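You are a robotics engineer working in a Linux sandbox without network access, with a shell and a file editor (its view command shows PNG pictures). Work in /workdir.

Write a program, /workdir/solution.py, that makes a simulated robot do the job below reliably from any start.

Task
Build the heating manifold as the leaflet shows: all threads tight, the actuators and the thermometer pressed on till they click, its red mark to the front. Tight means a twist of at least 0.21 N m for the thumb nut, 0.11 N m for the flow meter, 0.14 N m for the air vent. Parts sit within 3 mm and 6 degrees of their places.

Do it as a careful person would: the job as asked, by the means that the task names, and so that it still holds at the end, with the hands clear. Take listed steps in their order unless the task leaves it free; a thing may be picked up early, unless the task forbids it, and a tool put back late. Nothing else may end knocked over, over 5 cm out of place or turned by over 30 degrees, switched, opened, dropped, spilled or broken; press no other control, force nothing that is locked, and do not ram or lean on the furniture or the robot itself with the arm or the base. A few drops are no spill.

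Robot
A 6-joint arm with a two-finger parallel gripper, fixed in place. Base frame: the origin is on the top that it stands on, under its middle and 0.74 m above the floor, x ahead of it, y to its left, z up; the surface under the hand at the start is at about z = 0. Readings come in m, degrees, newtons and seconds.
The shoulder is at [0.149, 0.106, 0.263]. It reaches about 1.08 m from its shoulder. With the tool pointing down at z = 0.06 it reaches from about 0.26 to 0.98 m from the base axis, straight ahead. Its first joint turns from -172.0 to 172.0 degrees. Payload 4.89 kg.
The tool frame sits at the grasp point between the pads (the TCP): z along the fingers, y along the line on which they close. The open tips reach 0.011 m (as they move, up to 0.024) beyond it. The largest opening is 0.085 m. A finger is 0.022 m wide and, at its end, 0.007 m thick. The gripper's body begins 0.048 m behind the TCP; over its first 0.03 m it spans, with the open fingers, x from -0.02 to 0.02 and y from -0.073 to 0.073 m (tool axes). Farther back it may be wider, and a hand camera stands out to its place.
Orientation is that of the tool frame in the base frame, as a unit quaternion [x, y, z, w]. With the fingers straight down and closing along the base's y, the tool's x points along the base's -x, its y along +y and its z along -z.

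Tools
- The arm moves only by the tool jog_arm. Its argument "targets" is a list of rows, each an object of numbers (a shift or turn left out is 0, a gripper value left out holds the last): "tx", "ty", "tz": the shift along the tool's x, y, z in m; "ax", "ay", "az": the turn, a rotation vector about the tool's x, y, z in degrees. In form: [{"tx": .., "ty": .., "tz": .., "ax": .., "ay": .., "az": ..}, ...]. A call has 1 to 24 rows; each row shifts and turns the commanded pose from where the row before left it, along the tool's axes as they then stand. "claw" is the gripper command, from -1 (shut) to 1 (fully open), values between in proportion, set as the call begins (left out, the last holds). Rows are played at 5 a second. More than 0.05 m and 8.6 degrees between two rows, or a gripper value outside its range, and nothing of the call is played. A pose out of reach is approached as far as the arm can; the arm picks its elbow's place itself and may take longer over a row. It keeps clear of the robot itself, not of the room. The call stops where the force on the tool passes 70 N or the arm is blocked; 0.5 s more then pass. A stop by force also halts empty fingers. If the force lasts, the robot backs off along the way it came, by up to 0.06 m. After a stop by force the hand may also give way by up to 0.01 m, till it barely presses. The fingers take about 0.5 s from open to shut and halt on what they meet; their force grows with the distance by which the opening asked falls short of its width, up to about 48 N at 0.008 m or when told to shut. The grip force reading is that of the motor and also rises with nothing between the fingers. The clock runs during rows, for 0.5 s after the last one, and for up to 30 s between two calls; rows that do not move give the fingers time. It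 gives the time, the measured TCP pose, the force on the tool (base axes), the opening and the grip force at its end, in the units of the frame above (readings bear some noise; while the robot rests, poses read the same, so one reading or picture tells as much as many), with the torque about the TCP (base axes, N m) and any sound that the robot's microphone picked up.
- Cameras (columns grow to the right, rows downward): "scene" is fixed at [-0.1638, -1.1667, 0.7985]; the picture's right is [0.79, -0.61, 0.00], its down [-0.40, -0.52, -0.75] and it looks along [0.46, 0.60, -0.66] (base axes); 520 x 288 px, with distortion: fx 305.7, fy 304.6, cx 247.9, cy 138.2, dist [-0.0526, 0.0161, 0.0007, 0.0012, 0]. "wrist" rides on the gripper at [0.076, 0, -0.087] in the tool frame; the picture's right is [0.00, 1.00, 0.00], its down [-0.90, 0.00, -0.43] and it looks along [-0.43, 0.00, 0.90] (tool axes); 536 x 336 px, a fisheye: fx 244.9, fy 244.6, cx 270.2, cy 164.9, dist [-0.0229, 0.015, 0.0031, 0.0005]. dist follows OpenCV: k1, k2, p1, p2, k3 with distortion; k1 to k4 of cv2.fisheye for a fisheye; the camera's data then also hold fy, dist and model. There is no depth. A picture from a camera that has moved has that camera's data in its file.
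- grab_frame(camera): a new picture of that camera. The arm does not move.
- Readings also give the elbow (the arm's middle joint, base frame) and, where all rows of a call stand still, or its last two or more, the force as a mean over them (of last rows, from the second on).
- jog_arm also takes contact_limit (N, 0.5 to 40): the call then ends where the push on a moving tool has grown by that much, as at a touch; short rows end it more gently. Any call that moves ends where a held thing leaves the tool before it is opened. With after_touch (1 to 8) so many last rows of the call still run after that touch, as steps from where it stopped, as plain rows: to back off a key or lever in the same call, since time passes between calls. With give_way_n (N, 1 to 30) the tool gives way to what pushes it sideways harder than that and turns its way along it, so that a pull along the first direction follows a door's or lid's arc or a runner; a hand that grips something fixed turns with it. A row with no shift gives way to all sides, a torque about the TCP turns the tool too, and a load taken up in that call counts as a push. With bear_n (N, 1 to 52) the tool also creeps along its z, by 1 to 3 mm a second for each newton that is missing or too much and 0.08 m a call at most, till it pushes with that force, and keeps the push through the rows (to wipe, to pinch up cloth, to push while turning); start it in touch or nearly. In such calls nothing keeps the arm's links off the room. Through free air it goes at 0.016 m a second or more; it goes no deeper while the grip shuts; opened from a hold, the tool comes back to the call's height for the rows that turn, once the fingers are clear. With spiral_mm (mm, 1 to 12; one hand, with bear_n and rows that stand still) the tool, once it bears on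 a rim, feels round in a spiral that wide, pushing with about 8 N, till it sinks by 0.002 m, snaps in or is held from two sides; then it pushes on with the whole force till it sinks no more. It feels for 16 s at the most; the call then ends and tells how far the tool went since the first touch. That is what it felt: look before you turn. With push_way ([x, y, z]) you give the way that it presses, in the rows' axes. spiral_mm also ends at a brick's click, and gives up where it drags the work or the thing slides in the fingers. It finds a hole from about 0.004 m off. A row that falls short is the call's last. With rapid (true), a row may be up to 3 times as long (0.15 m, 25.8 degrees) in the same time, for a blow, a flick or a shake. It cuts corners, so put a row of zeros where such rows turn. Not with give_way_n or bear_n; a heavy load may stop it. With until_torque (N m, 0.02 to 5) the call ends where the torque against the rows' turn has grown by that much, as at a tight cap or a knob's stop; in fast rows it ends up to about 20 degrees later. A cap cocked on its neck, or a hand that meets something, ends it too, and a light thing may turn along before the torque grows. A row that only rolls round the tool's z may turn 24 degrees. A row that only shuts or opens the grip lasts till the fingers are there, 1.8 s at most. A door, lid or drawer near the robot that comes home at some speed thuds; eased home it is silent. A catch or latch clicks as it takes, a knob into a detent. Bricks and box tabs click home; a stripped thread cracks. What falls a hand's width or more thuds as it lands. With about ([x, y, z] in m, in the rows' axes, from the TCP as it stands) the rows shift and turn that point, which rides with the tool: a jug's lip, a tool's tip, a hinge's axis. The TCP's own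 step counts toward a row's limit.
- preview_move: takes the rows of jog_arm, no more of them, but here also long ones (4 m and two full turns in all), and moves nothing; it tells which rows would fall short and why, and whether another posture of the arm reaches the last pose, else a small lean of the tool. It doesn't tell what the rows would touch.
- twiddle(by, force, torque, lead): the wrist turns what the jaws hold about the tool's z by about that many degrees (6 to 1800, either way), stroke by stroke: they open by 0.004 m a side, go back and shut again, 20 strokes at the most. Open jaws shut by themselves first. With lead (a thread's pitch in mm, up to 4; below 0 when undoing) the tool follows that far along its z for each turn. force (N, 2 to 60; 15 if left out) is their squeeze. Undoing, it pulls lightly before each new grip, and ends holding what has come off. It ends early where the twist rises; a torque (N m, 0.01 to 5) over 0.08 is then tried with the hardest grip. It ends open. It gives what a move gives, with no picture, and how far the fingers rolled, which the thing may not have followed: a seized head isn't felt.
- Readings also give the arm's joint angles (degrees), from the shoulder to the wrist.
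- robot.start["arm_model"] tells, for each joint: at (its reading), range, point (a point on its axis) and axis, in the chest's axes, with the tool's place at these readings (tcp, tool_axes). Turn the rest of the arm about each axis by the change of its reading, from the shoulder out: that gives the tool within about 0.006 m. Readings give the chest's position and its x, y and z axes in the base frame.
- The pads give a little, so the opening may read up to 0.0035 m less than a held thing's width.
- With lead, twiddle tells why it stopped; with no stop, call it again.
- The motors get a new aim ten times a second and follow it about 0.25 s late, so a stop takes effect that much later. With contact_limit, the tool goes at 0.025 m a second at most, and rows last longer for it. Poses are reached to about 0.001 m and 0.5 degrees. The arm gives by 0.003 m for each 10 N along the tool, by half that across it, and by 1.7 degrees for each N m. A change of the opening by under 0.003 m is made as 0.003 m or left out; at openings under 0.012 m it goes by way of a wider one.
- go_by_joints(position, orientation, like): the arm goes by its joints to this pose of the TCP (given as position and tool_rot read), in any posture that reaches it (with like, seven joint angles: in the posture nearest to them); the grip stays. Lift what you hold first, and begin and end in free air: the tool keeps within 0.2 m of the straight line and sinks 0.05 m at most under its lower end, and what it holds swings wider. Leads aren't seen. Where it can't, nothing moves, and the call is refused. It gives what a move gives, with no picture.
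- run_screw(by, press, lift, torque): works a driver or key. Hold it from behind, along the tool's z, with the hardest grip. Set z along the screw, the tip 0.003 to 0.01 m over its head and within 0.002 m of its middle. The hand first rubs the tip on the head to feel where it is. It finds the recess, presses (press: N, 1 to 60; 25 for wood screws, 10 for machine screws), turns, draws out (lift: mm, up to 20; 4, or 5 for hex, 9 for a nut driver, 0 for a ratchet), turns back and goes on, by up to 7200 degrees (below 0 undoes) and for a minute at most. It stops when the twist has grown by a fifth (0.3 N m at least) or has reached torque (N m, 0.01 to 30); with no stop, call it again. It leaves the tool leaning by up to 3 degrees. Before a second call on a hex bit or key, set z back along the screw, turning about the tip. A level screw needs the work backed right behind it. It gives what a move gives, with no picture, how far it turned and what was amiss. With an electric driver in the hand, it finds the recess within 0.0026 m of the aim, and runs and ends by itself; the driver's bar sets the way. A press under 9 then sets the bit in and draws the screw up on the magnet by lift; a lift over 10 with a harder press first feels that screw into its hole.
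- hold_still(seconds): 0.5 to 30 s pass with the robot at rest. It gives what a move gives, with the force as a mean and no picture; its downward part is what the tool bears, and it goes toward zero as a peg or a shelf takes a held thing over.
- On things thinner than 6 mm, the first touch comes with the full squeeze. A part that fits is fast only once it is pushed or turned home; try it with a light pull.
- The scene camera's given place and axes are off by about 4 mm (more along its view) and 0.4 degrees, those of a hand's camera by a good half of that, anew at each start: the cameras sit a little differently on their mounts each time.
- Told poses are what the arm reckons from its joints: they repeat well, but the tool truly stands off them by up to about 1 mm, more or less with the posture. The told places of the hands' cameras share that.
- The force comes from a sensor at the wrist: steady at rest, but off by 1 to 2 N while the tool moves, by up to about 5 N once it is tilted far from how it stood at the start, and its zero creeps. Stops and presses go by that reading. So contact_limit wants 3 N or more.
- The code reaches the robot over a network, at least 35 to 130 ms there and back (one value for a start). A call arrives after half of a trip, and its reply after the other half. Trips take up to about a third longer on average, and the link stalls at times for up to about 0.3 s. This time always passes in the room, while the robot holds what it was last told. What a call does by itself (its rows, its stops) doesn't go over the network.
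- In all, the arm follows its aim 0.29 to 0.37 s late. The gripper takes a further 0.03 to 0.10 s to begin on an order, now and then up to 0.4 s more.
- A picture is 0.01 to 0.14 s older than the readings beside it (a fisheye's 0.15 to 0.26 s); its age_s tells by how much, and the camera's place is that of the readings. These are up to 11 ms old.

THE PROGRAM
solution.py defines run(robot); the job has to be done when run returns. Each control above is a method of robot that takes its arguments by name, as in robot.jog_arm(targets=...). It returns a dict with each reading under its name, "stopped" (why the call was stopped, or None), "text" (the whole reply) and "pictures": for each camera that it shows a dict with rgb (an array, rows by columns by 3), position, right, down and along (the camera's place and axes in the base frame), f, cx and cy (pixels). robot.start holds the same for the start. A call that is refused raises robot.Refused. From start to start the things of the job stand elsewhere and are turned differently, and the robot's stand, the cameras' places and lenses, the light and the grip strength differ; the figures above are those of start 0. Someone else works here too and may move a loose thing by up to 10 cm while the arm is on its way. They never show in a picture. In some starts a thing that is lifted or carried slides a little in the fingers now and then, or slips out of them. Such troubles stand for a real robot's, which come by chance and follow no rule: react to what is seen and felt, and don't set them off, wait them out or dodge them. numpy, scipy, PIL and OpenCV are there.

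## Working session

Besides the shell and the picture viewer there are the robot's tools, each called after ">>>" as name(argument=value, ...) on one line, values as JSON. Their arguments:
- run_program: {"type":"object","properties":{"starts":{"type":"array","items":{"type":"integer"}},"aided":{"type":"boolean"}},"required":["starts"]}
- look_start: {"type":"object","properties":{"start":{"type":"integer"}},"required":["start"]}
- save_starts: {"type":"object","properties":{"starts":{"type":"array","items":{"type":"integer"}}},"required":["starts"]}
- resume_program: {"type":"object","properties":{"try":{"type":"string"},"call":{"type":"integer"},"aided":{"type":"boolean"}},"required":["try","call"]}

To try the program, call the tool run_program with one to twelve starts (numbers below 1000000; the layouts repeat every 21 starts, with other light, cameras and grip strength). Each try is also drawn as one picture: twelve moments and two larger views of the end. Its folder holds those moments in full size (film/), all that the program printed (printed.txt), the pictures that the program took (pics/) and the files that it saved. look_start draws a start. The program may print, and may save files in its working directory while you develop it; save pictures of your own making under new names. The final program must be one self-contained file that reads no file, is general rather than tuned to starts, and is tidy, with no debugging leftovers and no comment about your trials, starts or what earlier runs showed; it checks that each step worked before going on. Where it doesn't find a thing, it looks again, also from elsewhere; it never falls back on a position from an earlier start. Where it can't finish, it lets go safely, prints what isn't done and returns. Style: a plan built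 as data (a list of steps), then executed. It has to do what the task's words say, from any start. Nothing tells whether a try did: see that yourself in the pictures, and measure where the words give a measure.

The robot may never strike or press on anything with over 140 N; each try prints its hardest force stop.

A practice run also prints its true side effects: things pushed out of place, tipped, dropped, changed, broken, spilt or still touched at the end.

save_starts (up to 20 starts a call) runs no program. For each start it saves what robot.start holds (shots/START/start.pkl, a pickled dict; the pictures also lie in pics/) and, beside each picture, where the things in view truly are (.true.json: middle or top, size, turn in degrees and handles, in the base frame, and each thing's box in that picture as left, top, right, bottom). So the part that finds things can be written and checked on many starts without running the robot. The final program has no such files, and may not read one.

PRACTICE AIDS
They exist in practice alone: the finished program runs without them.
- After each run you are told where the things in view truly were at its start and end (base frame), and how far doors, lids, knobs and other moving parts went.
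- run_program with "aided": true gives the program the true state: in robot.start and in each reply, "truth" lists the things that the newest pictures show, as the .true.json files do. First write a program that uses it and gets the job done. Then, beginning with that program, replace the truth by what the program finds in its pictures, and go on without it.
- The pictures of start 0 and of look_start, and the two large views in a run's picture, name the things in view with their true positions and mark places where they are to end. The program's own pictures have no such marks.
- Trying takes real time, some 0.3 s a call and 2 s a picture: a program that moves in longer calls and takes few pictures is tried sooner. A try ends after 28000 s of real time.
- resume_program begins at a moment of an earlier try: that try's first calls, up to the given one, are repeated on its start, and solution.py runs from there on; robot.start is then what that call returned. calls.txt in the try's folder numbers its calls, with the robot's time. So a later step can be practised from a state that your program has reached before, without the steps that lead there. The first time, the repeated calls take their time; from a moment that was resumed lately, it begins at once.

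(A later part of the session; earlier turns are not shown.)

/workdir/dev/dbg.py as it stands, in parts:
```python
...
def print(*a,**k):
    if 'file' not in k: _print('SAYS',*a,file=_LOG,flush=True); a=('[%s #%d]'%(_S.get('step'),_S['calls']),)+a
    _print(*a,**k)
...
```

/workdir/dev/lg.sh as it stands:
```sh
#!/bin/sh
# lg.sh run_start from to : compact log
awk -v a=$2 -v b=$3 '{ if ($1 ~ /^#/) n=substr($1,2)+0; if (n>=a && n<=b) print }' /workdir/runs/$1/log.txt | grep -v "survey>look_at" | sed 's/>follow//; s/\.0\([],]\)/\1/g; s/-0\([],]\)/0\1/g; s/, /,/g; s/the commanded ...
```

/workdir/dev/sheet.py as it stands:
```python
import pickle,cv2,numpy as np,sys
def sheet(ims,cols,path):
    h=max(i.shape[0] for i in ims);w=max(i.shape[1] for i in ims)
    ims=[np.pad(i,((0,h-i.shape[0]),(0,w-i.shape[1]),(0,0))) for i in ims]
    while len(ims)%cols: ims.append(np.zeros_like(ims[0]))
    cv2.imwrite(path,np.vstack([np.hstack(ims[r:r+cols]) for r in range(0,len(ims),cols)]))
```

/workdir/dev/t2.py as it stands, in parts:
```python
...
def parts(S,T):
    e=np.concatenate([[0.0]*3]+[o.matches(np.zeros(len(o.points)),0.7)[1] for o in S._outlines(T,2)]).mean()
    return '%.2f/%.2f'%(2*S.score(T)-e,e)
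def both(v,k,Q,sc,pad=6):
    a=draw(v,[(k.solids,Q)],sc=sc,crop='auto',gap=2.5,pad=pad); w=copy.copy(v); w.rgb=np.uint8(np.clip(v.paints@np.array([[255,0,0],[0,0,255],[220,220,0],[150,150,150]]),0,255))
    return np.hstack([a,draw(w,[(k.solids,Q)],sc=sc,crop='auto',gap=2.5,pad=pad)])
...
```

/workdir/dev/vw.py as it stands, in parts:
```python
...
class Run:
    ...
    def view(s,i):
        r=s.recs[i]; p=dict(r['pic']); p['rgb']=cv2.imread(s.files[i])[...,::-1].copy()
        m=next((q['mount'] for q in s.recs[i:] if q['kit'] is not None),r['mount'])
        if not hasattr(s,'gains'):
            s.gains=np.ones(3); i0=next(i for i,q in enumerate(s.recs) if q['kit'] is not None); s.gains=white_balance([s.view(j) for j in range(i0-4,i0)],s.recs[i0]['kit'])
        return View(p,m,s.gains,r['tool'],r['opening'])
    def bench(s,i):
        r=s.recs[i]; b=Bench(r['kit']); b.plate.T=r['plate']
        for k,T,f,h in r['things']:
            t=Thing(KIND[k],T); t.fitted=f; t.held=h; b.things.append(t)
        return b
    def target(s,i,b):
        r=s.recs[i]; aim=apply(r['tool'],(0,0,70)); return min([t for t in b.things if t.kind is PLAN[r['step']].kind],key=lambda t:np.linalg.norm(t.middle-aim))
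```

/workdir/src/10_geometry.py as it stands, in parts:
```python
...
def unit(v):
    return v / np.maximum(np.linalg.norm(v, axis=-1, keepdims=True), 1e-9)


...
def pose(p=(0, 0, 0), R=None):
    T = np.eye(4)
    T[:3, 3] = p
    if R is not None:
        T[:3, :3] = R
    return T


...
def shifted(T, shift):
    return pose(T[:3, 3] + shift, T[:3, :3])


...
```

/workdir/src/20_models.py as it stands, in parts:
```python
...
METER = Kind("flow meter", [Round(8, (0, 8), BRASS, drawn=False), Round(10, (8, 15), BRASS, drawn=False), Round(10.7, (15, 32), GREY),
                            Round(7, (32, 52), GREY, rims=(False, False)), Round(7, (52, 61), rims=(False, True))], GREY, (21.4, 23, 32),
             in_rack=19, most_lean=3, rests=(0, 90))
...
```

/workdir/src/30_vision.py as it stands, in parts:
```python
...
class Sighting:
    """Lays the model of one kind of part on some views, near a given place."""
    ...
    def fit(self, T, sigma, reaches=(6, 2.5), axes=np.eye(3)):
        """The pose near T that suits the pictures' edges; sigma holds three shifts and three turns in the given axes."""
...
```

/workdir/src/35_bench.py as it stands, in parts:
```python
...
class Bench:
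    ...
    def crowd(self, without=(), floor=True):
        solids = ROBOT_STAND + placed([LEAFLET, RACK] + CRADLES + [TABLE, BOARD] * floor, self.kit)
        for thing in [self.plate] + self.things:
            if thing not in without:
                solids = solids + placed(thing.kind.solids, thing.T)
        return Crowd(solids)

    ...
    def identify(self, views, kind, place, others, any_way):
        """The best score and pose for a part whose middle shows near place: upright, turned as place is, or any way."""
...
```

```bash
cd /workdir; dev/lg.sh 016_start3 160 225 200; dev/lg.sh 016_start2 178 204 200; ls runs/016_start0; cat dev/t2.py | head -60; cat dev/lib.py
```

```text
 #160 t516 fetch>take>advance>feel_to [-120.4,-194,66.3] r90 l0 F [0,-1,0] w35.6/0 
 #161 t518 fetch>take>claw [-120.4,-194.1,66.5] r90 l0 F [0,-1,1] w21.1/43 
 #162 t519 fetch>take [-120.2,-193.9,86.4] r90 l0 F [0,0,-1] w21.1/42 
  took lean 0 cost 0 in hand [-0.1,0,47.4]
 #164 t525 insert>travel [29.8,6.5,166.4] r-43 l0 F [0,-1,0] w21.1/43 
 #165 t526 insert>travel [44.9,26.5,151.8] r-57 l0 F [0,-1,0] w21.1/43 
 #166 look 30 insert
  hold [-0.8,0.1,48.5] lean 0.7 true-est [0.3,0,1.3] tilt 0/1
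  host [44.71,-0.11,41.2] 89.80 true-est [0.7,-0.5,0] tilt 0/0
 #167 t528 insert>advance>feel_to [44.4,24.4,145.4] r-56 l1 F [0,0,0] w21.1/43 
 #168 t529 insert>advance>feel_to [44.4,24.5,143] r-56 l1 F [0,0,0] w21.1/43 
 #169 t530 insert>advance>feel_to [44.6,25.2,140.3] r-57 l1 F [0,0,0] w21.1/43 
 #170 t531 insert>advance>feel_to [44.9,25.1,139.7] r-56 l1 F [1,0,0] w21.1/42 
 #171 t533 insert>advance>feel_to [44.9,25.3,133.1] r-56 l1 F [0,0,0] w21.1/42 stopped in row 5: touch
 #172 t585 screw>twiddle [45,25.2,128.5] r124 l1 F [0,-1,0] w31.6/0 fingers rolled: 900.0 ; strokes: 6
 #173 t610 screw>twiddle [45,25.2,127.9] r84 l1 F [0,0,-1] w31.2/0 fingers rolled: 162.0 ; strokes: 3 ; stopped: the twist at the wrist rose to the torque asked for
 #174 t611 screw>claw [45,25.2,127.9] r84 l1 F [0,0,-1] w31.2/0 
 #175 t613 screw>withdraw [44.8,25.3,178] r84 l1 F [0,0,-1] w31.2/0 
 #176 look 31 confirm
  confirm 0.72 true-est [0.7,0.5,0.4] tilt 0/0 
STEP 7 flow meter cpu 22
 #178 t616 fetch>approach>travel [-60.2,-194.6,112.3] r80 l0 F [0,0,0] w35.1/0 
 #179 look 32 fetch>approach
  refresh flow meter 0.83 [-60,-195,50] true-est [0.1,-0.5,0.5] tilt 0/0
 #180 t619 fetch>take>advance>feel_to [-60,-194.8,81.5] r80 l0 F [0,0,0] w35.1/0 
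 #181 t621 fetch>take>advance>feel_to [-59.9,-194.8,66] r80 l0 F [0,0,0] w35.1/0 
 #182 t623 fetch>take>claw [-59.9,-194.7,66.1] r80 l0 F [0,0,0] w20.9/42 
 #183 t624 fetch>take [-59.8,-194.7,85.6] r80 l0 F [0,-1,-1] w20.9/43 
  took lean 0 cost 0 in hand [-0.4,0,47]
 #185 t629 insert>travel [45.3,-25.1,165.8] r-58 l0 F [0,-1,0] w20.9/43 
 #186 t631 insert>travel [45,-24.8,151] r-58 l0 F [0,0,0] w20.9/43 
 #187 look 33 insert
  hold [-1.3,0.1,47.5] lean 0.6 true-est [0.5,-0.6,1.1] tilt 1/1
  host [44.56,0.26,41.2] 89.81 true-est [0.9,-0.8,0] tilt 0/0
 #188 t632 insert>advance>feel_to [43.7,-24.8,144.3] r-58 l1 F [0,0,0] w20.9/43 
 #189 t634 insert>advance>feel_to [43.9,-24.6,132.7] r-58 l1 F [1,0,1] w20.9/42 stopped in row 7: touch
 #190 t684 screw>twiddle [44.7,-25,127.6] r122 l1 F [0,-1,0] w31.6/0 fingers rolled: 900.0 ; strokes: 6
 #191 t715 screw>twiddle [44.6,-24.7,126.9] r11 l1 F [1,0,0] w31.6/0 fingers rolled: 157.0 ; strokes: 4 ; stopped: the twist at the wrist rose to the torque asked for
 #192 t716 screw>claw [44.6,-24.7,126.9] r11 l1 F [1,0,0] w31.6/0 
 #193 t718 screw>withdraw [44.6,-24.8,177.5] r11 l1 F [0,-1,-1] w31.6/0 
 #194 look 34 confirm
  confirm 0.72 true-est [-0.1,0.2,0.4] tilt 0/0 
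STEP 8 flow meter cpu 23
 #196 t721 fetch>approach>travel [-0.5,-195,112.7] r10 l0 F [0,0,0] w35.6/0 
 #197 look 35 fetch>approach
  refresh flow meter 0.65 [-1,-199,50] true-est [44.5,174.4,61.5] tilt 0/0
 #198 t722 fetch>approach [-0.3,-198.3,112.6] r10 l0 F [0,0,0] w35.6/0 
 #199 t725 fetch>take>advance>feel_to [-1.2,-199.2,81.1] r10 l0 F [0,0,0] w35.6/0 
 #200 t726 fetch>take>advance>feel_to [-1.2,-199,78.3] r9 l0 F [0,-1,0] w35.6/0 
 #201 t727 fetch>take>advance>feel_to [-0.1,-198.4,76] r10 l0 F [0,-1,0] w35.6/0 
 #202 t728 fetch>take>advance>feel_to [-1,-199.4,75.2] r9 l0 F [0,0,0] w35.6/0 
 #203 t729 fetch>take>advance>feel_to [-0.8,-199.5,66.5] r9 l0 F [1,-1,0] w35.6/0 
 #204 t731 fetch>take>claw [-0.7,-199.5,66.6] r9 l0 F [1,-1,0] w21.1/43 
 #205 t732 fetch>take [-1,-199.1,86.5] r9 l0 F [0,-1,-1] w21.1/43 
  took lean 0 cost 0 in hand [0.7,0,47.5]
 #207 t737 insert>travel [44.2,-74.7,152.9] r-60 l0 F [0,0,0] w21.1/42 
 #208 look 36 insert
  hold [0.8,0.1,48] lean 0.3 true-est [0.8,49.8,-24.3] tilt 1/0
  host [44.15,0.77,41.2] 89.78 true-est [0.3,-1.3,0] tilt 0/0
 #209 t738 insert>advance>feel_to [44.4,-75.2,144.8] r-60 l0 F [1,0,0] w21.1/42 
 #210 t739 insert>advance>feel_to [45.4,-74.6,142.5] r-59 l0 F [0,-1,0] w21.1/42 
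 #211 t740 insert>advance>feel_to [45,-74.3,139.6] r-59 l1 F [0,-1,0] w21.1/42 
 #212 t742 insert>advance>feel_to [45.1,-74.3,135.4] r-59 l1 F [1,0,0] w21.1/42 stopped in row 5: touch
 #213 t762 screw>twiddle [45.3,-73.5,132] r-29 l1 F [1,-1,0] w0.0/34 fingers rolled: 210.0 ; strokes: 2 ; stopped: the grip shut on nothing
 #214 t763 screw>claw [45.3,-73.5,132] r-29 l1 F [1,-1,0] w32.1/0 
 #215 t765 screw>withdraw [45.4,-73.9,182.7] r-29 l1 F [0,0,-1] w32.1/0 
SAYS flow meter: it doesn't come tight
 #217 t766 recover>look_around>look_at>travel [41.9,-72.2,235] r-30 l0 F [1,-1,-1] w0.0/34 
 #218 look 37 recover>look_around>look_at
 #220 t770 recover>look_around>look_at>travel [41.9,-77.3,235.1] r-130 l0 F [0,-1,0] w0.0/34 
 #221 look 38 recover>look_around>look_at
  sits no 0.45
  search 2 missing ['flow meter'] 
 #179 t553 insert>travel [44.8,24.7,159.3] r-53 l0 F [1,0,0] w21.1/50 
 #180 look 32 insert
  hold [-4.1,0.7,53.4] lean 5.9 true-est [-106.1,-219.9,-86.2] tilt 6/0
  host [44.23,-0.02,41.2] 90.24 true-est [0.6,-0.6,0] tilt 0/0
 #182 t555 insert>travel [45.5,24.4,158.8] r-65 l6 F [0,0,0] w21.1/50 
 #183 look 33 insert
  hold [-4.3,0.8,53.1] lean 5.8 true-est [-104.6,-219.8,-85.9] tilt 0/0
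  host [44.74,-0.2,41.2] 90.21 true-est [0.1,-0.4,0] tilt 0/0
 #184 t557 insert>advance>feel_to [46.2,23.9,150.3] r-65 l6 F [0,0,0] w21.1/50 
 #185 t558 insert>advance>feel_to [46.2,23.7,147.4] r-65 l6 F [0,0,0] w21.1/49 
 #186 t559 insert>advance>feel_to [46.2,23.9,145.4] r-65 l6 F [0,0,0] w21.1/50 
 #187 t560 insert>advance>feel_to [45.5,24.5,144.3] r-65 l6 F [0,0,0] w21.1/50 
 #188 t562 insert>advance>feel_to [45.6,24.5,135.8] r-65 l6 F [0,0,0] w21.1/50 
 #189 t563 screw>let_go>claw [45.5,24.4,135.8] r-65 l6 F [0,0,0] w29.6/0 heard: thud
 #190 t564 screw>let_go>withdraw [45.3,24.8,171.5] r-65 l6 F [0,0,0] w29.6/0 
 #192 t566 screw>reach_down>travel [44.3,25.1,166.4] r-60 l0 F [0,-1,1] w32.3/0 
 #193 t568 screw>reach_down>advance>feel_to [44.3,24.9,150.2] r-60 l0 F [1,0,1] w32.3/0 
 #194 t569 screw>reach_down>advance>feel_to [44.9,23.8,148.4] r-60 l0 F [1,0,1] w32.3/0 
 #195 t570 screw>reach_down>advance>feel_to [45.1,25.5,145] r-60 l0 F [0,0,0] w32.3/0 
 #196 t571 screw>reach_down>advance>feel_to [44.4,24.7,145] r-60 l0 F [0,0,0] w32.3/0 
 #197 t573 screw>reach_down>advance>feel_to [44.5,25,130.9] r-60 l0 F [1,0,0] w32.3/0 
 #198 t576 screw>twiddle [44.1,24.8,130] r-60 l0 F [1,0,1] w0.0/40 fingers rolled: 0.0 ; strokes: 0 ; stopped: the jaws are shut,and hold nothing
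 #199 t577 screw>claw [44.2,24.9,131] r-60 l0 F [1,0,0] w32.0/0 
 #200 t578 screw>withdraw [44.5,24.7,181.2] r-60 l0 F [2,0,0] w32.0/0 
SAYS flow meter: it doesn't come tight
 #202 t580 recover>look_around>look_at>travel [40.7,26.1,231.5] r-60 l0 F [1,0,0] w0.0/40 
 #203 look 34 recover>look_around>look_at
calls.txt
film
film.png
log.txt
pics
printed.txt
solution.py
views.pkl
from t1 import *
def parts(S,T):
    e=np.concatenate([[0.0]*3]+[o.matches(np.zeros(len(o.points)),0.7)[1] for o in S._outlines(T,2)]).mean()
    return '%.2f/%.2f'%(2*S.score(T)-e,e)
def both(v,k,Q,sc,pad=6):
    a=draw(v,[(k.solids,Q)],sc=sc,crop='auto',gap=2.5,pad=pad); w=copy.copy(v); w.rgb=np.uint8(np.clip(v.paints@np.array([[255,0,0],[0,0,255],[220,220,0],[150,150,150]]),0,255))
    return np.hstack([a,draw(w,[(k.solids,Q)],sc=sc,crop='auto',gap=2.5,pad=pad)])
if __name__=='__main__':
  ims=[]
  for n in (0,1,4,18):
    s=load(n);K,M=cal[n];T=truths(s); V=[mkview(r,M) for r in s[1:10]]; b=Bench(K); o=b.crowd(floor=False); out=[]
    for k,P in [(METER,K@flat(x,-195,19)) for x in(-120,0)]+[(VENT,K@flat(60,-195,19))]:
        S=Sighting(V,k,P,o); Q=S.fit(P,(3,3,0,0,0,3*k.long),(4,2.5)); out.append('%s %s'%(k.name[:6],parts(S,Q)))
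        if k is METER: ims+=[both(v,k,Q,3.5) for v in S.views]
    print(n,out)
  sheet(ims,4,'../v/s0.png')
import glob,pickle,sys,time,os
for _f in sorted(glob.glob('/workdir/src/*.py')): exec(compile(open(_f).read(),_f,'exec'))
from sheet import sheet
def shots(run): return pickle.load(open(sorted(glob.glob(f'/workdir/runs/{run}*/shots.pkl'))[0],'rb'))
def mkview(r,mount=np.eye(4),gains=np.ones(3)):
    st=r.get('state'); pic=r['pictures']['wrist']
    if st: return View(pic,mount,gains,pose(np.array(st['position'])*1000,Rotation.from_quat(st['tool_rot']).as_matrix()),st['opening']*1000)
    v=View(pic,np.eye(4),gains,np.eye(4),0); cam=pose((76,0,-87),np.array([[0,1,0],[-.9019,0,-.432],[-.432,0,.9019]]).T)
    return View(pic,mount,gains,v.told@inverse(cam),85)
def draw(view,items,sc=3,crop=None,cover=(),mask=False,gap=1.5,title=None,pad=15):
    im=view.rgb[...,::-1].copy()
    if mask: im[view.usable==0]=im[view.usable==0]//2+np.uint8([80,0,0])
    im=cv2.resize(im,None,fx=sc,fy=sc,interpolation=cv2.INTER_CUBIC); allp=[]
    for solids,T in items:
        o=Outline(view,solids,T,2,gap,cover); w=o.matches(np.zeros(len(o.points)),0.7)[1]; allp.append(o.pixels)
        for p,k in zip(o.pixels,w): cv2.circle(im,tuple(np.round((p+.5)*sc-.5).astype(int)),1,(0,255,0) if k>0.4 else (255,0,255),-1)
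    if crop=='auto':
        a=np.vstack(allp) if allp else []
        if len(a)==0: return np.zeros((10,10,3),np.uint8)
        lo=np.maximum(a.min(0)-pad,0).astype(int);hi=(a.max(0)+pad).astype(int); crop=(lo[1],hi[1],lo[0],hi[0])
    if crop: im=im[int(crop[0]*sc):int(crop[1]*sc),int(crop[2]*sc):int(crop[3]*sc)].copy()
    if title: cv2.putText(im,title,(3,14),0,0.5,(0,255,255),1)
    return im
def fitdims(views,model,P,free,sig=2.0,gap=1.5,cams=0.3,rounds=((5,(2.5,2,1.5)),(3,(1.5,1,1)),(2,(0.8,0.7,0.6))),mount=False,verbose=True):
    """model(P)-> solids in base frame"""
    P=dict(P);n=len(free);I=np.eye(4)
    def pts(solids,v):
        return [apply(s.at,s.edges(apply(inverse(s.at),v.eye),g)[0]) for s,g in solids]
    for reach,widths in rounds:
        S=model(P); outs=[Outline(v,S,I,reach,gap) for v in views]
        # per-parameter displacement of samples, with counts held fixed
        import builtins
        g=globals(); old=g['spread']; disp=[]
        for v,o in zip(views,outs):
            counts=[]
            def rec(a,b,gp):
                r=old(a,b,gp); counts.append(len(r)); return r
            g['spread']=rec; p0=np.vstack(pts([(s,gap) for s in S if s.drawn],v)); d=[]
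            for k in free:
                it=iter(counts)
                def rep(a,b,gp):
                    m=next(it); return a+(np.arange(m)+.5)*(b-a)/m
                g['spread']=rep; Q=dict(P);Q[k]+=1e-3
                d.append((np.vstack(pts([(s,gap) for s in model(Q) if s.drawn],v))-p0)[o.keep]/1e-3)
            disp.append(np.array(d).reshape(n,-1,3))
        g['spread']=old
        def cam(v,i,x): return v.T@nudged(I,x[n:n+6])@nudged(I,np.r_[x[n+6+3*i:n+9+3*i],0,0,0])
        def misses(x):
            return [np.sum((v.project(o.points+np.tensordot(x[:n],d,1),cam(v,i,x))-o.pixels)*o.normals,-1) for i,(v,o,d) in enumerate(zip(views,outs,disp))]
        x=solve(outs,misses,[sig]*n+([2,2,2,.3,.3,.3] if mount else [0]*6)+[cams/5]*3*len(views),widths)
        for k,d in zip(free,x): P[k]+=d
        for i,v in enumerate(views): v.T=cam(v,i,x); v.eye=v.T[:3,3]
    if verbose: print({k:round(float(P[k]),2) for k in free})
    return P
def painted(v): return np.uint8(np.clip(v.paints@np.array([[0,0,255],[255,0,0],[0,220,220],[150,150,150]]),0,255))
```

```bash
cd /workdir/dev; export OMP_NUM_THREADS=1 OPENBLAS_NUM_THREADS=1; cat > a.py <<'E'
from vw import *
ims=[]
for n,ii in (('016_start0',(34,35,36,37,38)),('016_start3',(35,36,37)),('016_start2',(31,32))):
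    R=Run(n)
    for i in ii:
        v=R.view(i); b=R.bench(i); r=R.recs[i]
        print(n,i,[t['name'][:6] for t in r['truth']])
        im=cv2.resize(v.rgb[100:300,170:370,::-1],None,fx=2,fy=2,interpolation=cv2.INTER_CUBIC); cv2.putText(im,n+' %d'%i,(3,14),0,0.5,(0,255,255),1); ims.append(im)
sheet(ims,5,'../v/s0.png')
E
python a.py; grep search ../runs/016_start[032]/log.txt | cut -c1-900 | grep -o "flow m[^|]*"
```

```text
016_start0 34 ['flow b', 'return', 'clamp ', 'clamp ', 'lock r', 'adapte', 'lock r', 'adapte', 'lock r', 'adapte', 'thumb ', 'thumb ', 'flow m', 'valve ', 'flow m', 'valve ']
016_start0 35 ['flow b', 'return', 'clamp ', 'clamp ', 'lock r', 'adapte', 'lock r', 'adapte', 'lock r', 'adapte', 'thumb ', 'thumb ', 'flow m', 'valve ', 'flow m', 'valve ']
016_start0 36 ['flow b', 'return', 'clamp ', 'clamp ', 'lock r', 'adapte', 'lock r', 'adapte', 'lock r', 'adapte', 'thumb ', 'thumb ', 'flow m', 'valve ', 'flow m', 'valve ']
016_start0 37 ['flow b', 'return', 'clamp ', 'clamp ', 'lock r', 'adapte', 'lock r', 'adapte', 'lock r', 'adapte', 'thumb ', 'thumb ', 'flow m', 'valve ', 'flow m', 'valve ']
016_start0 38 ['flow b', 'return', 'clamp ', 'clamp ', 'lock r', 'adapte', 'lock r', 'adapte', 'lock r', 'adapte', 'thumb ', 'thumb ', 'flow m', 'valve ', 'flow m', 'valve ']
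016_start3 35 ['flow b', 'return', 'clamp ', 'clamp ', 'lock r', 'adapte', 'lock r', 'adapte', 'lock r', 'adapte', 'thumb ', 'thumb ', 'flow m', 'valve ', 'flow m', 'valve ']
016_start3 36 ['flow b', 'return', 'clamp ', 'clamp ', 'lock r', 'adapte', 'lock r', 'adapte', 'lock r', 'adapte', 'thumb ', 'thumb ', 'flow m', 'valve ', 'flow m', 'valve ']
016_start3 37 ['flow b', 'return', 'clamp ', 'clamp ', 'lock r', 'adapte', 'lock r', 'adapte', 'lock r', 'adapte', 'thumb ', 'thumb ', 'flow m', 'valve ', 'flow m', 'valve ']
016_start2 31 ['flow b', 'return', 'clamp ', 'clamp ', 'lock r', 'adapte', 'lock r', 'adapte', 'lock r', 'adapte', 'thumb ', 'thumb ', 'flow m', 'valve ', 'flow m', 'valve ']
016_start2 32 ['flow b', 'return', 'clamp ', 'clamp ', 'lock r', 'adapte', 'lock r', 'adapte', 'lock r', 'adapte', 'thumb ', 'thumb ', 'flow m', 'valve ', 'flow m', 'valve ']
flow m 0.88 [-120.0, -195.0, 50.0] t0 
flow m 0.86 [0.0, -195.0, 50.0] t0 
flow m 0.76 [-60.0, -195.0, 50.0] t0 
flow meter'] flow m 0.76 [-60.0, -195.0, 50.0] t0
flow meter'] 
flow meter'] 
flow meter'] 
flow meter'] 
flow meter'] air ve 0.83 [60.0, -195.0, 48.0] t0 
flow meter'] air ve 0.83 [60.0, -195.0, 48.0] t0 
flow meter'] 
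flow meter'] 
flow meter'] 
flow meter'] 
flow meter'] air ve 0.83 [60.0, -195.0, 48.0] t0 
flow meter'] air ve 0.83 [60.0, -195.0, 48.0] t0 
flow meter'] 
flow meter'] 
flow meter'] 
flow meter'] 
flow meter'] air ve 0.84 [60.0, -195.0, 48.0] t0 
flow meter'] air ve 0.84 [60.0, -195.0, 48.0] t0 
flow meter'] 
flow meter'] 
flow meter'] 
flow meter'] 
flow meter'] adapte 0.83 [116.0, -323.0, 18.0] t0 
flow meter'] adapte 0.83 [116.0, -323.0, 18.0] t0 
flow meter'] 
flow meter'] 
flow meter'] 
flow meter'] 
flow m 0.86 [-0.0, -195.0, 50.0] t0 
flow m 0.83 [-120.0, -195.0, 50.0] t0 
flow m 0.82 [-59.0, -195.0, 50.0] t0 
flow m 0.83 [-120.0, -195.0, 50.0] t0 
flow m 0.82 [-59.0, -195.0, 50.0] t0 
flow m 0.75 [114.0, 28.0, 24.0] t94
flow m 0.88 [-120.0, -195.0, 50.0] t0 
flow m 0.83 [-60.0, -195.0, 50.0] t0 
flow m 0.82 [-0.0, -195.0, 50.0] t0 
flow meter'] 
flow meter'] 
flow meter'] 
flow meter'] 
flow meter'] 
flow meter'] lock r 0.83 [-37.0, -345.0, 23.0] t0 
flow meter'] lock r 0.83 [-37.0, -345.0, 23.0] t0 
flow meter'] 
flow meter'] 
flow meter'] 
flow meter'] 
flow meter'] lock r 0.83 [-197.0, -386.0, 11.0] t0 
flow meter'] lock r 0.83 [-197.0, -386.0, 11.0] t0 
flow meter'] 
flow meter'] 
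flow meter'] 
flow meter'] 
flow meter'] lock r 0.82 [-37.0, -345.0, 23.0] t0 
flow meter'] lock r 0.82 [-37.0, -345.0, 23.0] t0 
flow meter'] 
flow meter'] 
flow meter'] 
flow meter'] 
flow meter'] lock r 0.83 [-37.0, -345.0, 23.0] t0 
flow meter'] lock r 0.83 [-37.0, -345.0, 23.0] t0 
flow meter'] 
flow meter'] 
```

View /workdir/v/s0.png

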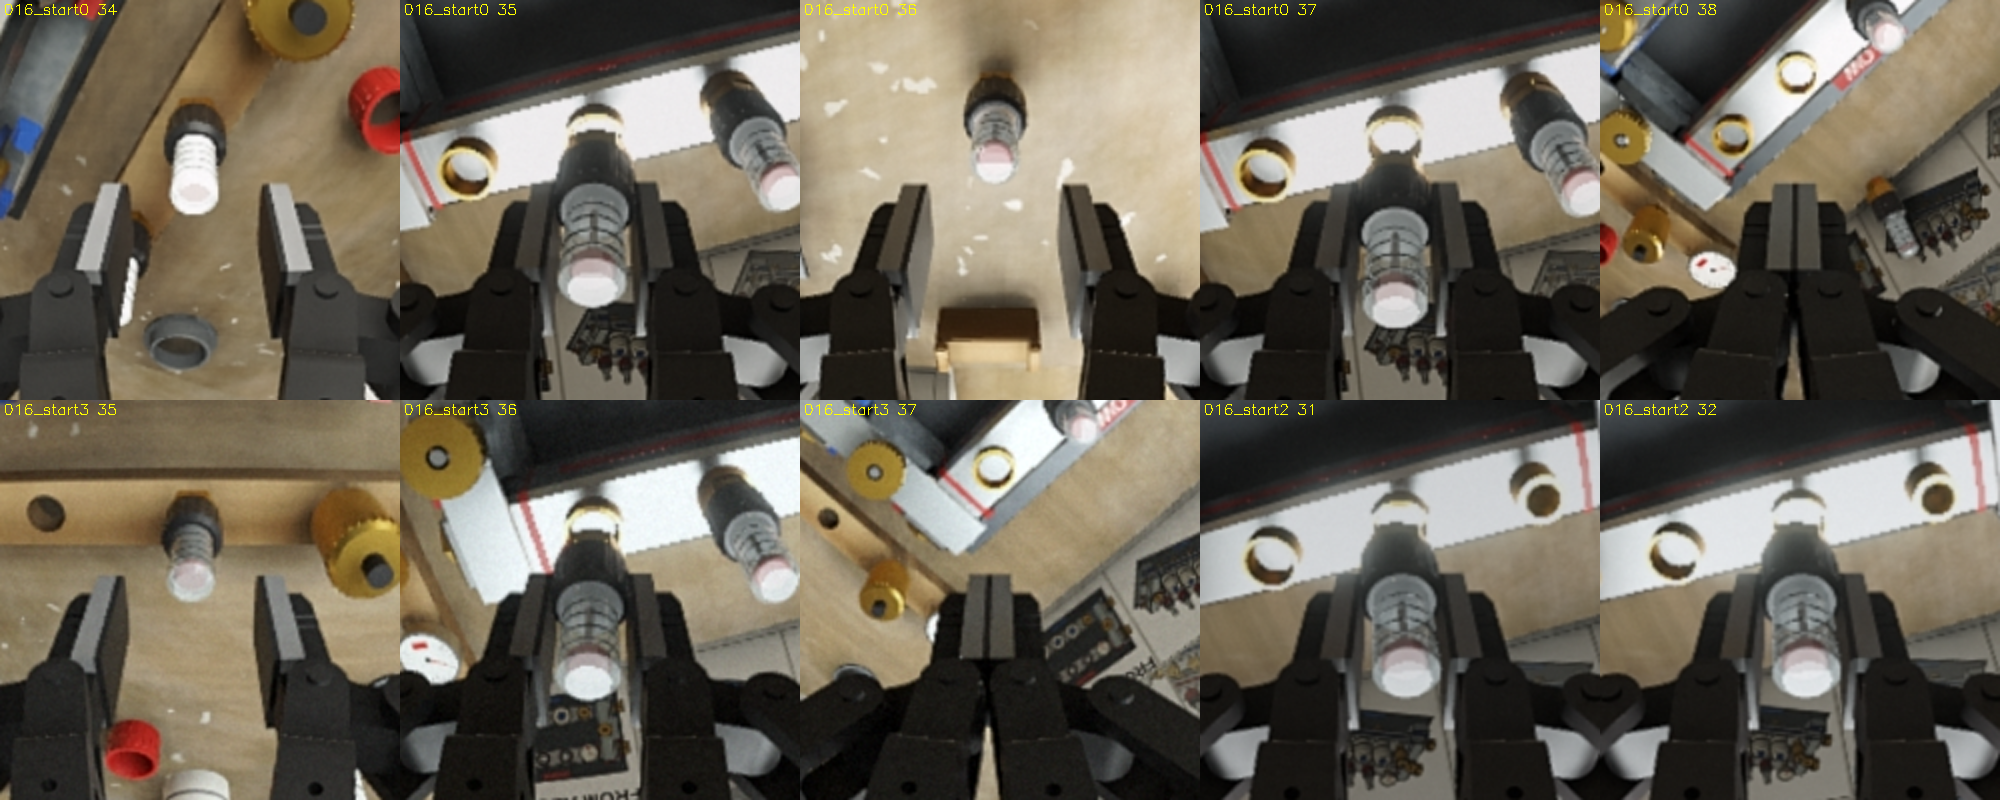

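```bash
cd /workdir/dev; export OMP_NUM_THREADS=1 OPENBLAS_NUM_THREADS=1; cat > a.py <<'E'
from vw import *
ims=[]
for n,i in (('016_start0',34),('016_start3',35),('016_start2',31),('016_start3',32)):
    R=Run(n)
    v=R.view(i); b=R.bench(i); r=R.recs[i]
    if r['in_hand'] is not None: i-=1; v=R.view(i); b=R.bench(i); r=R.recs[i]
    th=R.target(i,b); o=b.crowd(without=[th],floor=False); S=Sighting([v],METER,th.T,o)
    d=unit((v.eye-th.middle)*(1,1,0)); out=[]
    for k in range(-8,9,1):
        T=shifted(th.T,d*k); Q=S.fit(T,(3,3,0,0,0,0),(2.5,)); out.append('%d:%.1f %s'%(k,(Q-th.T)[:3,3]@d,parts(S,Q)))
    print(n,i,' | '.join(out))
    sc,T=b.identify([v],METER,th.T@pose(METER.middle),o,True); print(sc,np.round((T-th.T)[:3,3],1))
    ims+=[both(v,METER,S.fit(th.T,(3,3,0,0,0,0),(2.5,)),7),both(v,METER,T,7)]
sheet(ims,4,'../v/s0.png')
E
python a.py
```

```text
016_start0 34 -8:-7.3 0.79/0.32 | -7:-7.0 0.79/0.32 | -6:-6.4 0.81/0.31 | -5:-4.2 0.81/0.36 | -4:-3.0 0.79/0.45 | -3:-2.4 0.78/0.47 | -2:-1.2 0.75/0.51 | -1:0.3 0.73/0.75 | 0:0.4 0.72/0.75 | 1:0.4 0.72/0.75 | 2:0.9 0.72/0.70 | 3:2.5 0.65/0.56 | 4:2.8 0.64/0.54 | 5:5.3 0.48/0.35 | 6:5.9 0.44/0.34 | 7:6.4 0.41/0.33 | 8:6.7 0.39/0.31
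0.6339591760616029 [-6.2 -3.4  0. ]
016_start3 35 -8:-7.4 0.75/0.31 | -7:-7.2 0.75/0.31 | -6:-6.0 0.75/0.31 | -5:-4.8 0.75/0.34 | -4:-4.0 0.74/0.36 | -3:-3.3 0.74/0.40 | -2:-0.7 0.71/0.53 | -1:-0.2 0.70/0.59 | 0:0.2 0.70/0.61 | 1:0.5 0.69/0.57 | 2:1.1 0.66/0.50 | 3:2.2 0.60/0.40 | 4:3.6 0.53/0.33 | 5:5.6 0.42/0.34 | 6:5.9 0.42/0.35 | 7:6.2 0.40/0.35 | 8:7.8 0.34/0.28
0.6527012235757053 [-0.6 -3.6  0. ]
016_start2 30 -8:-8.9 0.76/0.28 | -7:-7.0 0.77/0.29 | -6:-6.1 0.79/0.30 | -5:-5.6 0.80/0.30 | -4:-4.0 0.80/0.32 | -3:-3.1 0.80/0.37 | -2:-1.7 0.78/0.50 | -1:-0.4 0.76/0.54 | 0:0.7 0.75/0.70 | 1:1.1 0.74/0.72 | 2:1.4 0.73/0.71 | 3:2.7 0.67/0.56 | 4:3.3 0.62/0.52 | 5:4.5 0.54/0.34 | 6:6.4 0.44/0.33 | 7:6.8 0.43/0.32 | 8:7.6 0.39/0.30
0.6532381697060582 [-4.4 -3.9  0. ]
016_start3 32 -8:-7.6 0.77/0.35 | -7:-7.3 0.78/0.35 | -6:-5.5 0.81/0.40 | -5:-5.1 0.81/0.41 | -4:-3.5 0.81/0.50 | -3:-3.1 0.82/0.49 | -2:-0.8 0.81/0.67 | -1:-0.5 0.81/0.69 | 0:-0.3 0.80/0.69 | 1:0.1 0.79/0.65 | 2:1.4 0.73/0.52 | 3:1.8 0.69/0.50 | 4:4.6 0.54/0.36 | 5:4.8 0.53/0.35 | 6:5.4 0.50/0.36 | 7:6.2 0.45/0.29 | 8:7.9 0.37/0.25
0.8283192901185684 [-0.4  0.1  0. ]
```

View /workdir/v/s0.png

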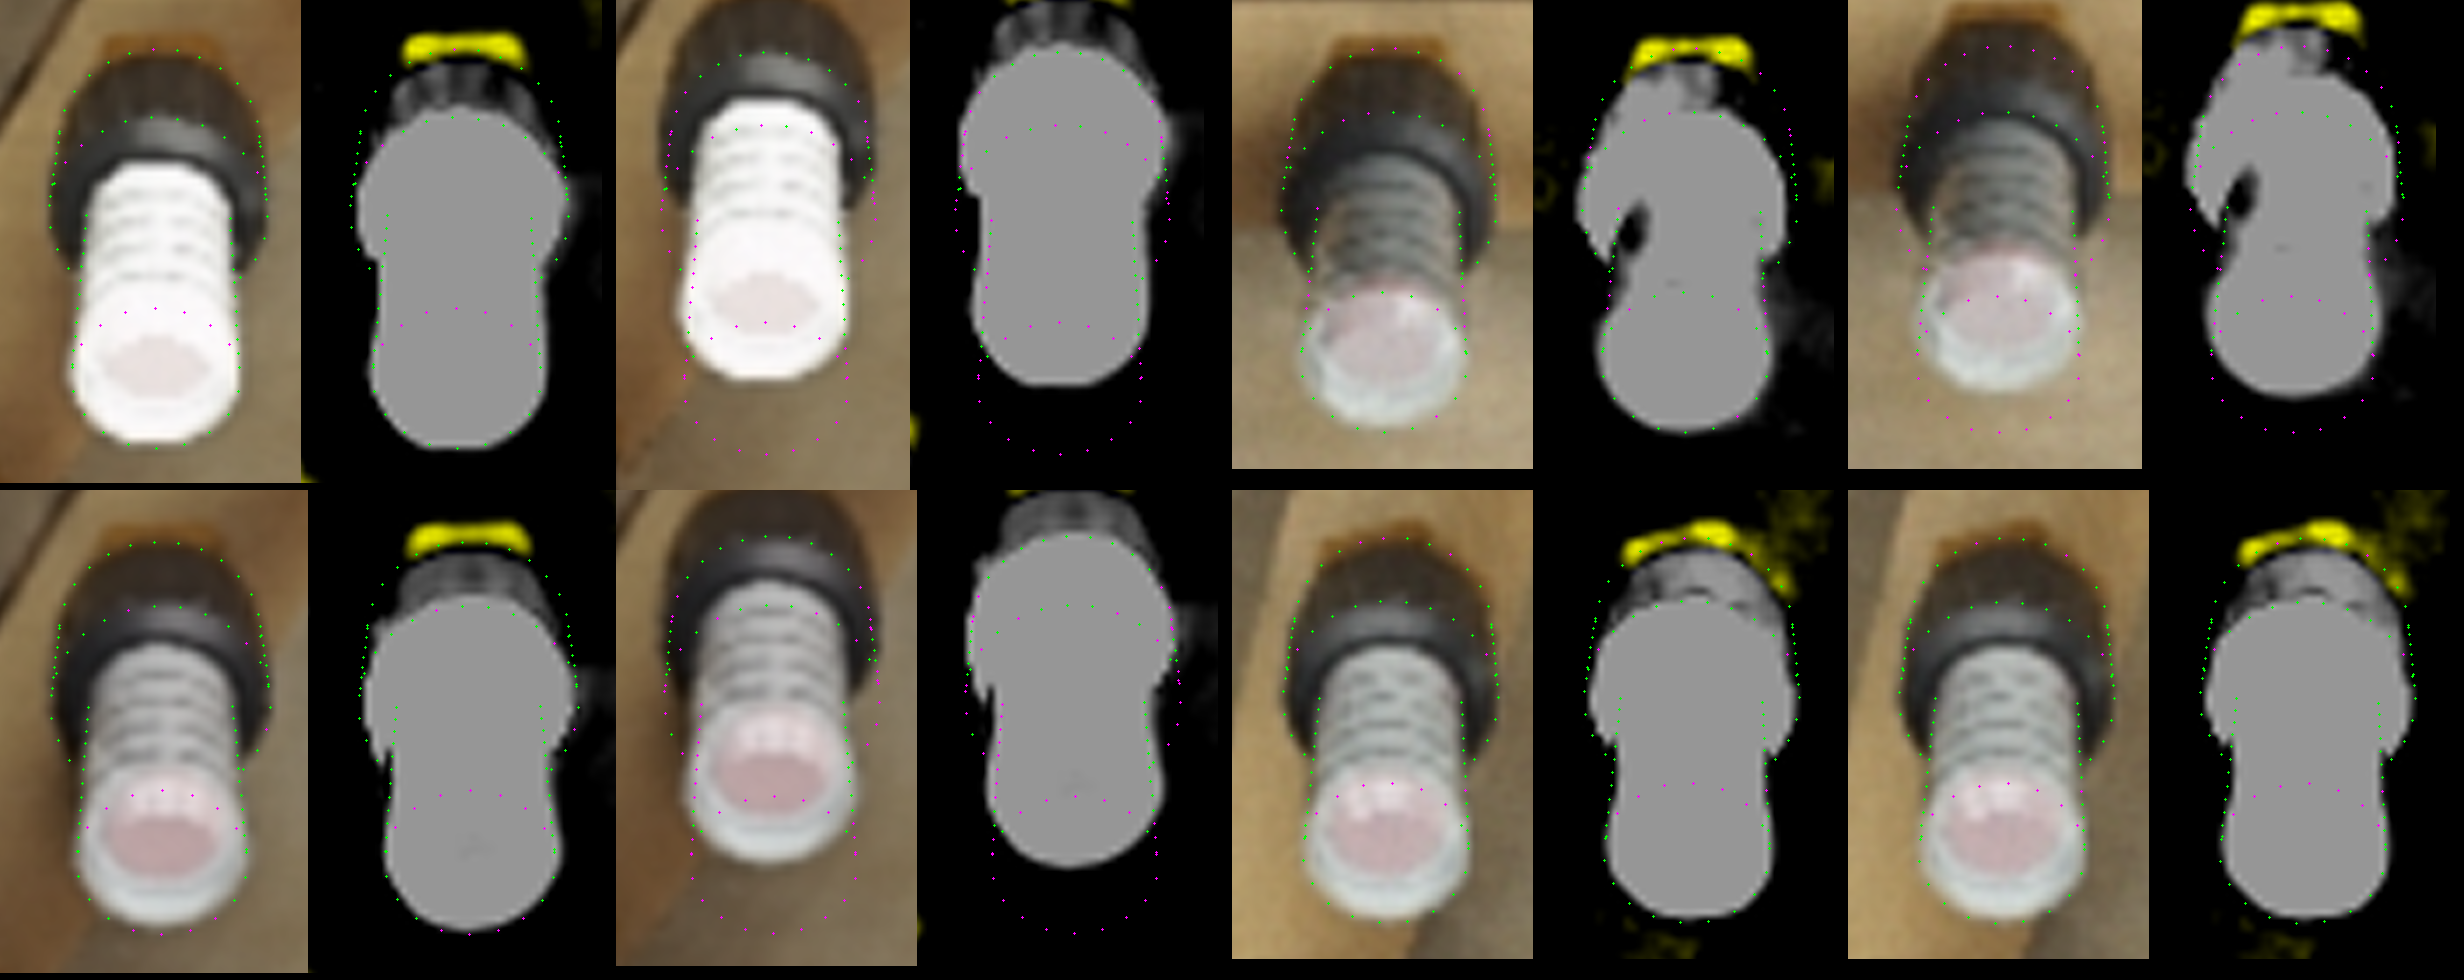

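```bash
cd /workdir; ls runs | tr '\n' ' '; grep -rhi "spiral\|felt\|feel" runs/*/printed.txt runs/*/log.txt | grep -v feel_to | cut -c1-330 | head -20
```

```text
002_start1 003_start0 004_start0 005_start0 006_start0 007_start0 008_start0 009_start0 010_start1 010_start4 010_start5 010_start9 011_start0 011_start11 011_start13 011_start15 011_start17 011_start18 011_start19 011_start2 011_start3 011_start5 011_start6 011_start7 012_start13 013_start0 013_start2 014_start0 014_start7 015_start0 015_start1 015_start13 015_start2 015_start4 015_start5 015_start7 015_start9 016_start0 016_start1 016_start13 016_start2 016_start3 016_start4 016_start5 016_start9 spiral [ 320.1 -405.9  118.3] yaw -91 F [-0.58, 1.56, 7.27] M [-0.02, 0.01, -0.01] w 27.2 42.1 t 104.3 | the tool went since the first touch: [0.0002, -0.0011, -0.0004] ; stopped in row 3: it sank and bears again, or is held from two sides; the commanded pose is now the measured one
```

```bash
cd /workdir; dev/lg.sh 016_start1 368 402 250; echo; dev/lg.sh 016_start4 88 100 200;  grep -n "STEP 5" -A22 runs/016_start4/log.txt | cut -c1-220
```

```text
 #368 t1155 fetch>take>advance>feel_to [-251.1,-234.5,28.4] r20 l0 F [0,-1,0] w49.2/0 
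 #369 t1156 fetch>take>claw [-251,-234.4,28.5] r20 l0 F [0,-1,1] w35.6/19 
 #370 t1157 fetch>take [-250.9,-233.9,48.7] r20 l0 F [0,-2,0] w35.6/20 
  took lean 0 cost 0 in hand [-0.5,0,28.4]
 #372 t1161 insert>travel [-45.4,-23.3,137.7] r24 l0 F [0,-2,0] w29.7/0 stopped in row 15: the held thing left the tool; 
SAYS adapter ring: it slipped out of the fingers
 #373 t1162 recover [-45.1,-23.5,137.8] r24 l0 F [0,-1,0] w29.7/0 
 #374 t1164 recover>claw [-45.1,-23.5,137.8] r24 l0 F [0,-1,0] w40.3/0 
 #375 t1165 recover>withdraw [-45.1,-23.6,162.8] r24 l0 F [0,-1,-1] w40.3/0 
 #377 t1166 recover>look_around>look_at>travel [-37.3,3.5,183.3] r26 l0 F [0,-1,0] w0.0/27 
 #378 look 63 recover>look_around>look_at
 #380 t1170 recover>look_around>look_at>travel [-73.7,-21.2,182.9] r-78 l0 F [1,-1,-1] w0.0/27 
 #381 look 64 recover>look_around>look_at
  sits no 0.37
  search 2 missing [] adapte 0.73 [160,-388,18] t0 | adapte 0.75 [-117,-33,18] t180
 #383 t1174 fetch>approach>travel [163.4,-373.8,85] r-145 l12 F [1,0,0] w49.2/0 
 #384 look 65 fetch>approach
  refresh adapter ring 0.79 [160,-388,18] true-est [0.5,-0.2,0.1] tilt 0/0
 #385 t1177 fetch>take>advance>feel_to [162.1,-380.6,56.2] r-145 l12 F [0,0,0] w49.2/0 
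 #386 t1179 fetch>take>advance>feel_to [161.8,-383.4,41.6] r-145 l12 F [0,-1,0] w49.2/0 
 #387 t1180 fetch>take>claw [161.3,-383.9,42.1] r-145 l12 F [1,-1,0] w34.3/19 
 #388 t1182 fetch>take [161.8,-383.9,62.1] r-145 l12 F [0,0,0] w34.3/19 
  took lean 12 cost 12 in hand [-1.8,0,30.3]
 #390 t1186 insert>travel [-45.1,-21.2,141.6] r-154 l12 F [1,0,0] w34.3/20 
 #391 look 66 insert
  hold [-1.1,0.2,30.2] lean 12.0 true-est [0.9,0.3,-0.7] tilt 0/0
  host [-45.32,0.35,41.2] 89.85 true-est [0.5,-0.1,-2] tilt 0/0
 #392 t1188 insert>advance>feel_to [-43.9,-19.9,131.4] r-154 l12 F [0,-1,0] w34.3/20 
 #393 t1191 insert>advance>feel_to [-43.7,-20.1,108.1] r-154 l12 F [1,-1,1] w34.3/19 stopped in row 12: touch
 #394 t1192 let_go>claw [-43.7,-20.1,108.1] r-154 l12 F [1,0,0] w43.6/0 
 #395 t1194 let_go>withdraw [-43.6,-19.7,150.6] r-154 l12 F [0,0,-1] w43.6/0 
 #396 look 67 confirm
  confirm 0.74 true-est [0.6,-0.1,0.9] tilt 0/0 
STEP 16 adapter ring cpu 31
 #398 t1197 fetch>approach>look_at>travel [-104.9,-29.5,93.9] r-103 l0 F [0,-2,0] w0.0/30 
 #399 look 68 fetch>approach>look_at
  refresh adapter ring 0.66 [-118,-33,18] true-est [0.3,-0.7,0.1] tilt 180/180
 #401 t1203 fetch>approach>look_at>travel [-122,-10,90] r84 l11 F [1,-1,0] w0.0/30 
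 #402 t1206 fetch>approach>look_at>travel [-128.8,-2.8,88.5] r153 l15 F [0,-1,0] w0.0/30 

 #88 look 20 fetch>approach
  refresh clamp strap 0.82 [111,433,17] true-est [0.2,-2.6,-3.6] tilt 6/6
 #89 t139 fetch>approach [104.3,432.2,86] r2 l6 F [0,0,0] w38.5/0 
 #90 t141 fetch>take>advance>feel_to [106.2,432.7,54.9] r2 l6 F [0,0,0] w38.5/0 
 #91 t142 fetch>take>advance>feel_to [107,432.1,52] r2 l6 F [0,0,0] w38.5/0 
 #92 t144 fetch>take>advance>feel_to [107.5,432.1,49.7] r2 l7 F [0,0,0] w38.5/0 
 #93 t145 fetch>take>advance>feel_to [109,432.4,38.6] r2 l7 F [0,0,0] w38.5/0 
 #94 t146 fetch>take>back_off [108.9,432.5,40.5] r2 l7 F [0,0,0] w38.5/0 
 #95 t148 fetch>take>back_off [109.1,432.4,41.5] r2 l7 F [0,0,0] w38.5/0 
 #96 t150 fetch>take>claw [109.3,431.9,42.4] r2 l7 F [-1,0,4] w15.1/0 
 #97 t151 fetch>take>claw [109.3,431.8,42.6] r2 l6 F [0,0,0] w38.5/0 
 #98 t153 fetch>take>withdraw [103.5,432.4,84.8] r2 l6 F [0,0,-1] w38.5/0 
SAYS clamp strap: the fingers missed it
 #100 t154 fetch>approach>travel [108.4,428.6,83.1] r2 l5 F [-1,0,0] w38.5/0 
162:STEP 5 thumb nut cpu 25
163- #144 t360 fetch>approach>look_at>travel>follow [138.7, -242.3, 78.1] r96 l25 F [-0.0, 1.0, -0.0] w0.0/31 
164- #145 look 28 fetch>approach>look_at
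165-  refresh thumb nut 0.83 [180.0, -226.0, 15.0] true-est [0.5, 0.7, -2.0] tilt 67/66
166- #147 t364 fetch>approach>look_at>travel>follow [176.1, -237.8, 92.2] r39 l0 F [-0.0, -0.0, -0.0] w0.0/32 
167- #148 look 29 fetch>approach>look_at
168-  refresh thumb nut 0.87 [180.0, -225.0, 13.0] true-est [0.3, 0.4, -0.3] tilt 66/66
169-SAYS thumb nut: there is none that the hand can get at
170- #150 t366 fetch>approach>look_at>travel>follow [176.2, -237.2, 90.0] r39 l0 F [-0.0, -0.0, 0.0] w0.0/31 
171- #151 look 30 fetch>approach>look_at
172-  refresh thumb nut 0.88 [180.0, -225.0, 14.0] true-est [-0.0, -0.2, -0.7] tilt 66/66
173- #153 t372 fetch>approach>look_at>travel>follow [192.5, -220.2, 90.6] r-89 l0 F [0.0, -0.0, 0.0] w0.0/32 
174- #154 look 31 fetch>approach>look_at
175-  refresh thumb nut 0.87 [181.0, -225.0, 14.0] true-est [-0.1, -0.1, -1.0] tilt 67/66
176-SAYS thumb nut: there is none that the hand can get at
177- #156 t378 recover>survey>look_at>travel>follow [-0.5, 463.5, 240.0] r47 l0 F [-0.0, -1.0, 0.0] w0.0/32 
178- #157 look 32 recover>survey>look_at
179- #159 t380 recover>survey>look_at>travel>follow [0.3, 263.6, 240.6] r24 l0 F [0.0, -0.0, -0.0] w0.0/31 
180- #160 look 33 recover>survey>look_at
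181- #162 t382 recover>survey>look_at>travel>follow [-150.4, 23.5, 240.7] r-3 l0 F [-0.0, 0.0, -0.0] w0.0/31 
182- #163 look 34 recover>survey>look_at
183- #165 t385 recover>survey>look_at>travel>follow [-150.0, -256.6, 241.0] r-2 l0 F [0.0, 0.0, -0.0] w0.0/31 
184- #166 look 35 recover>survey>look_at
```

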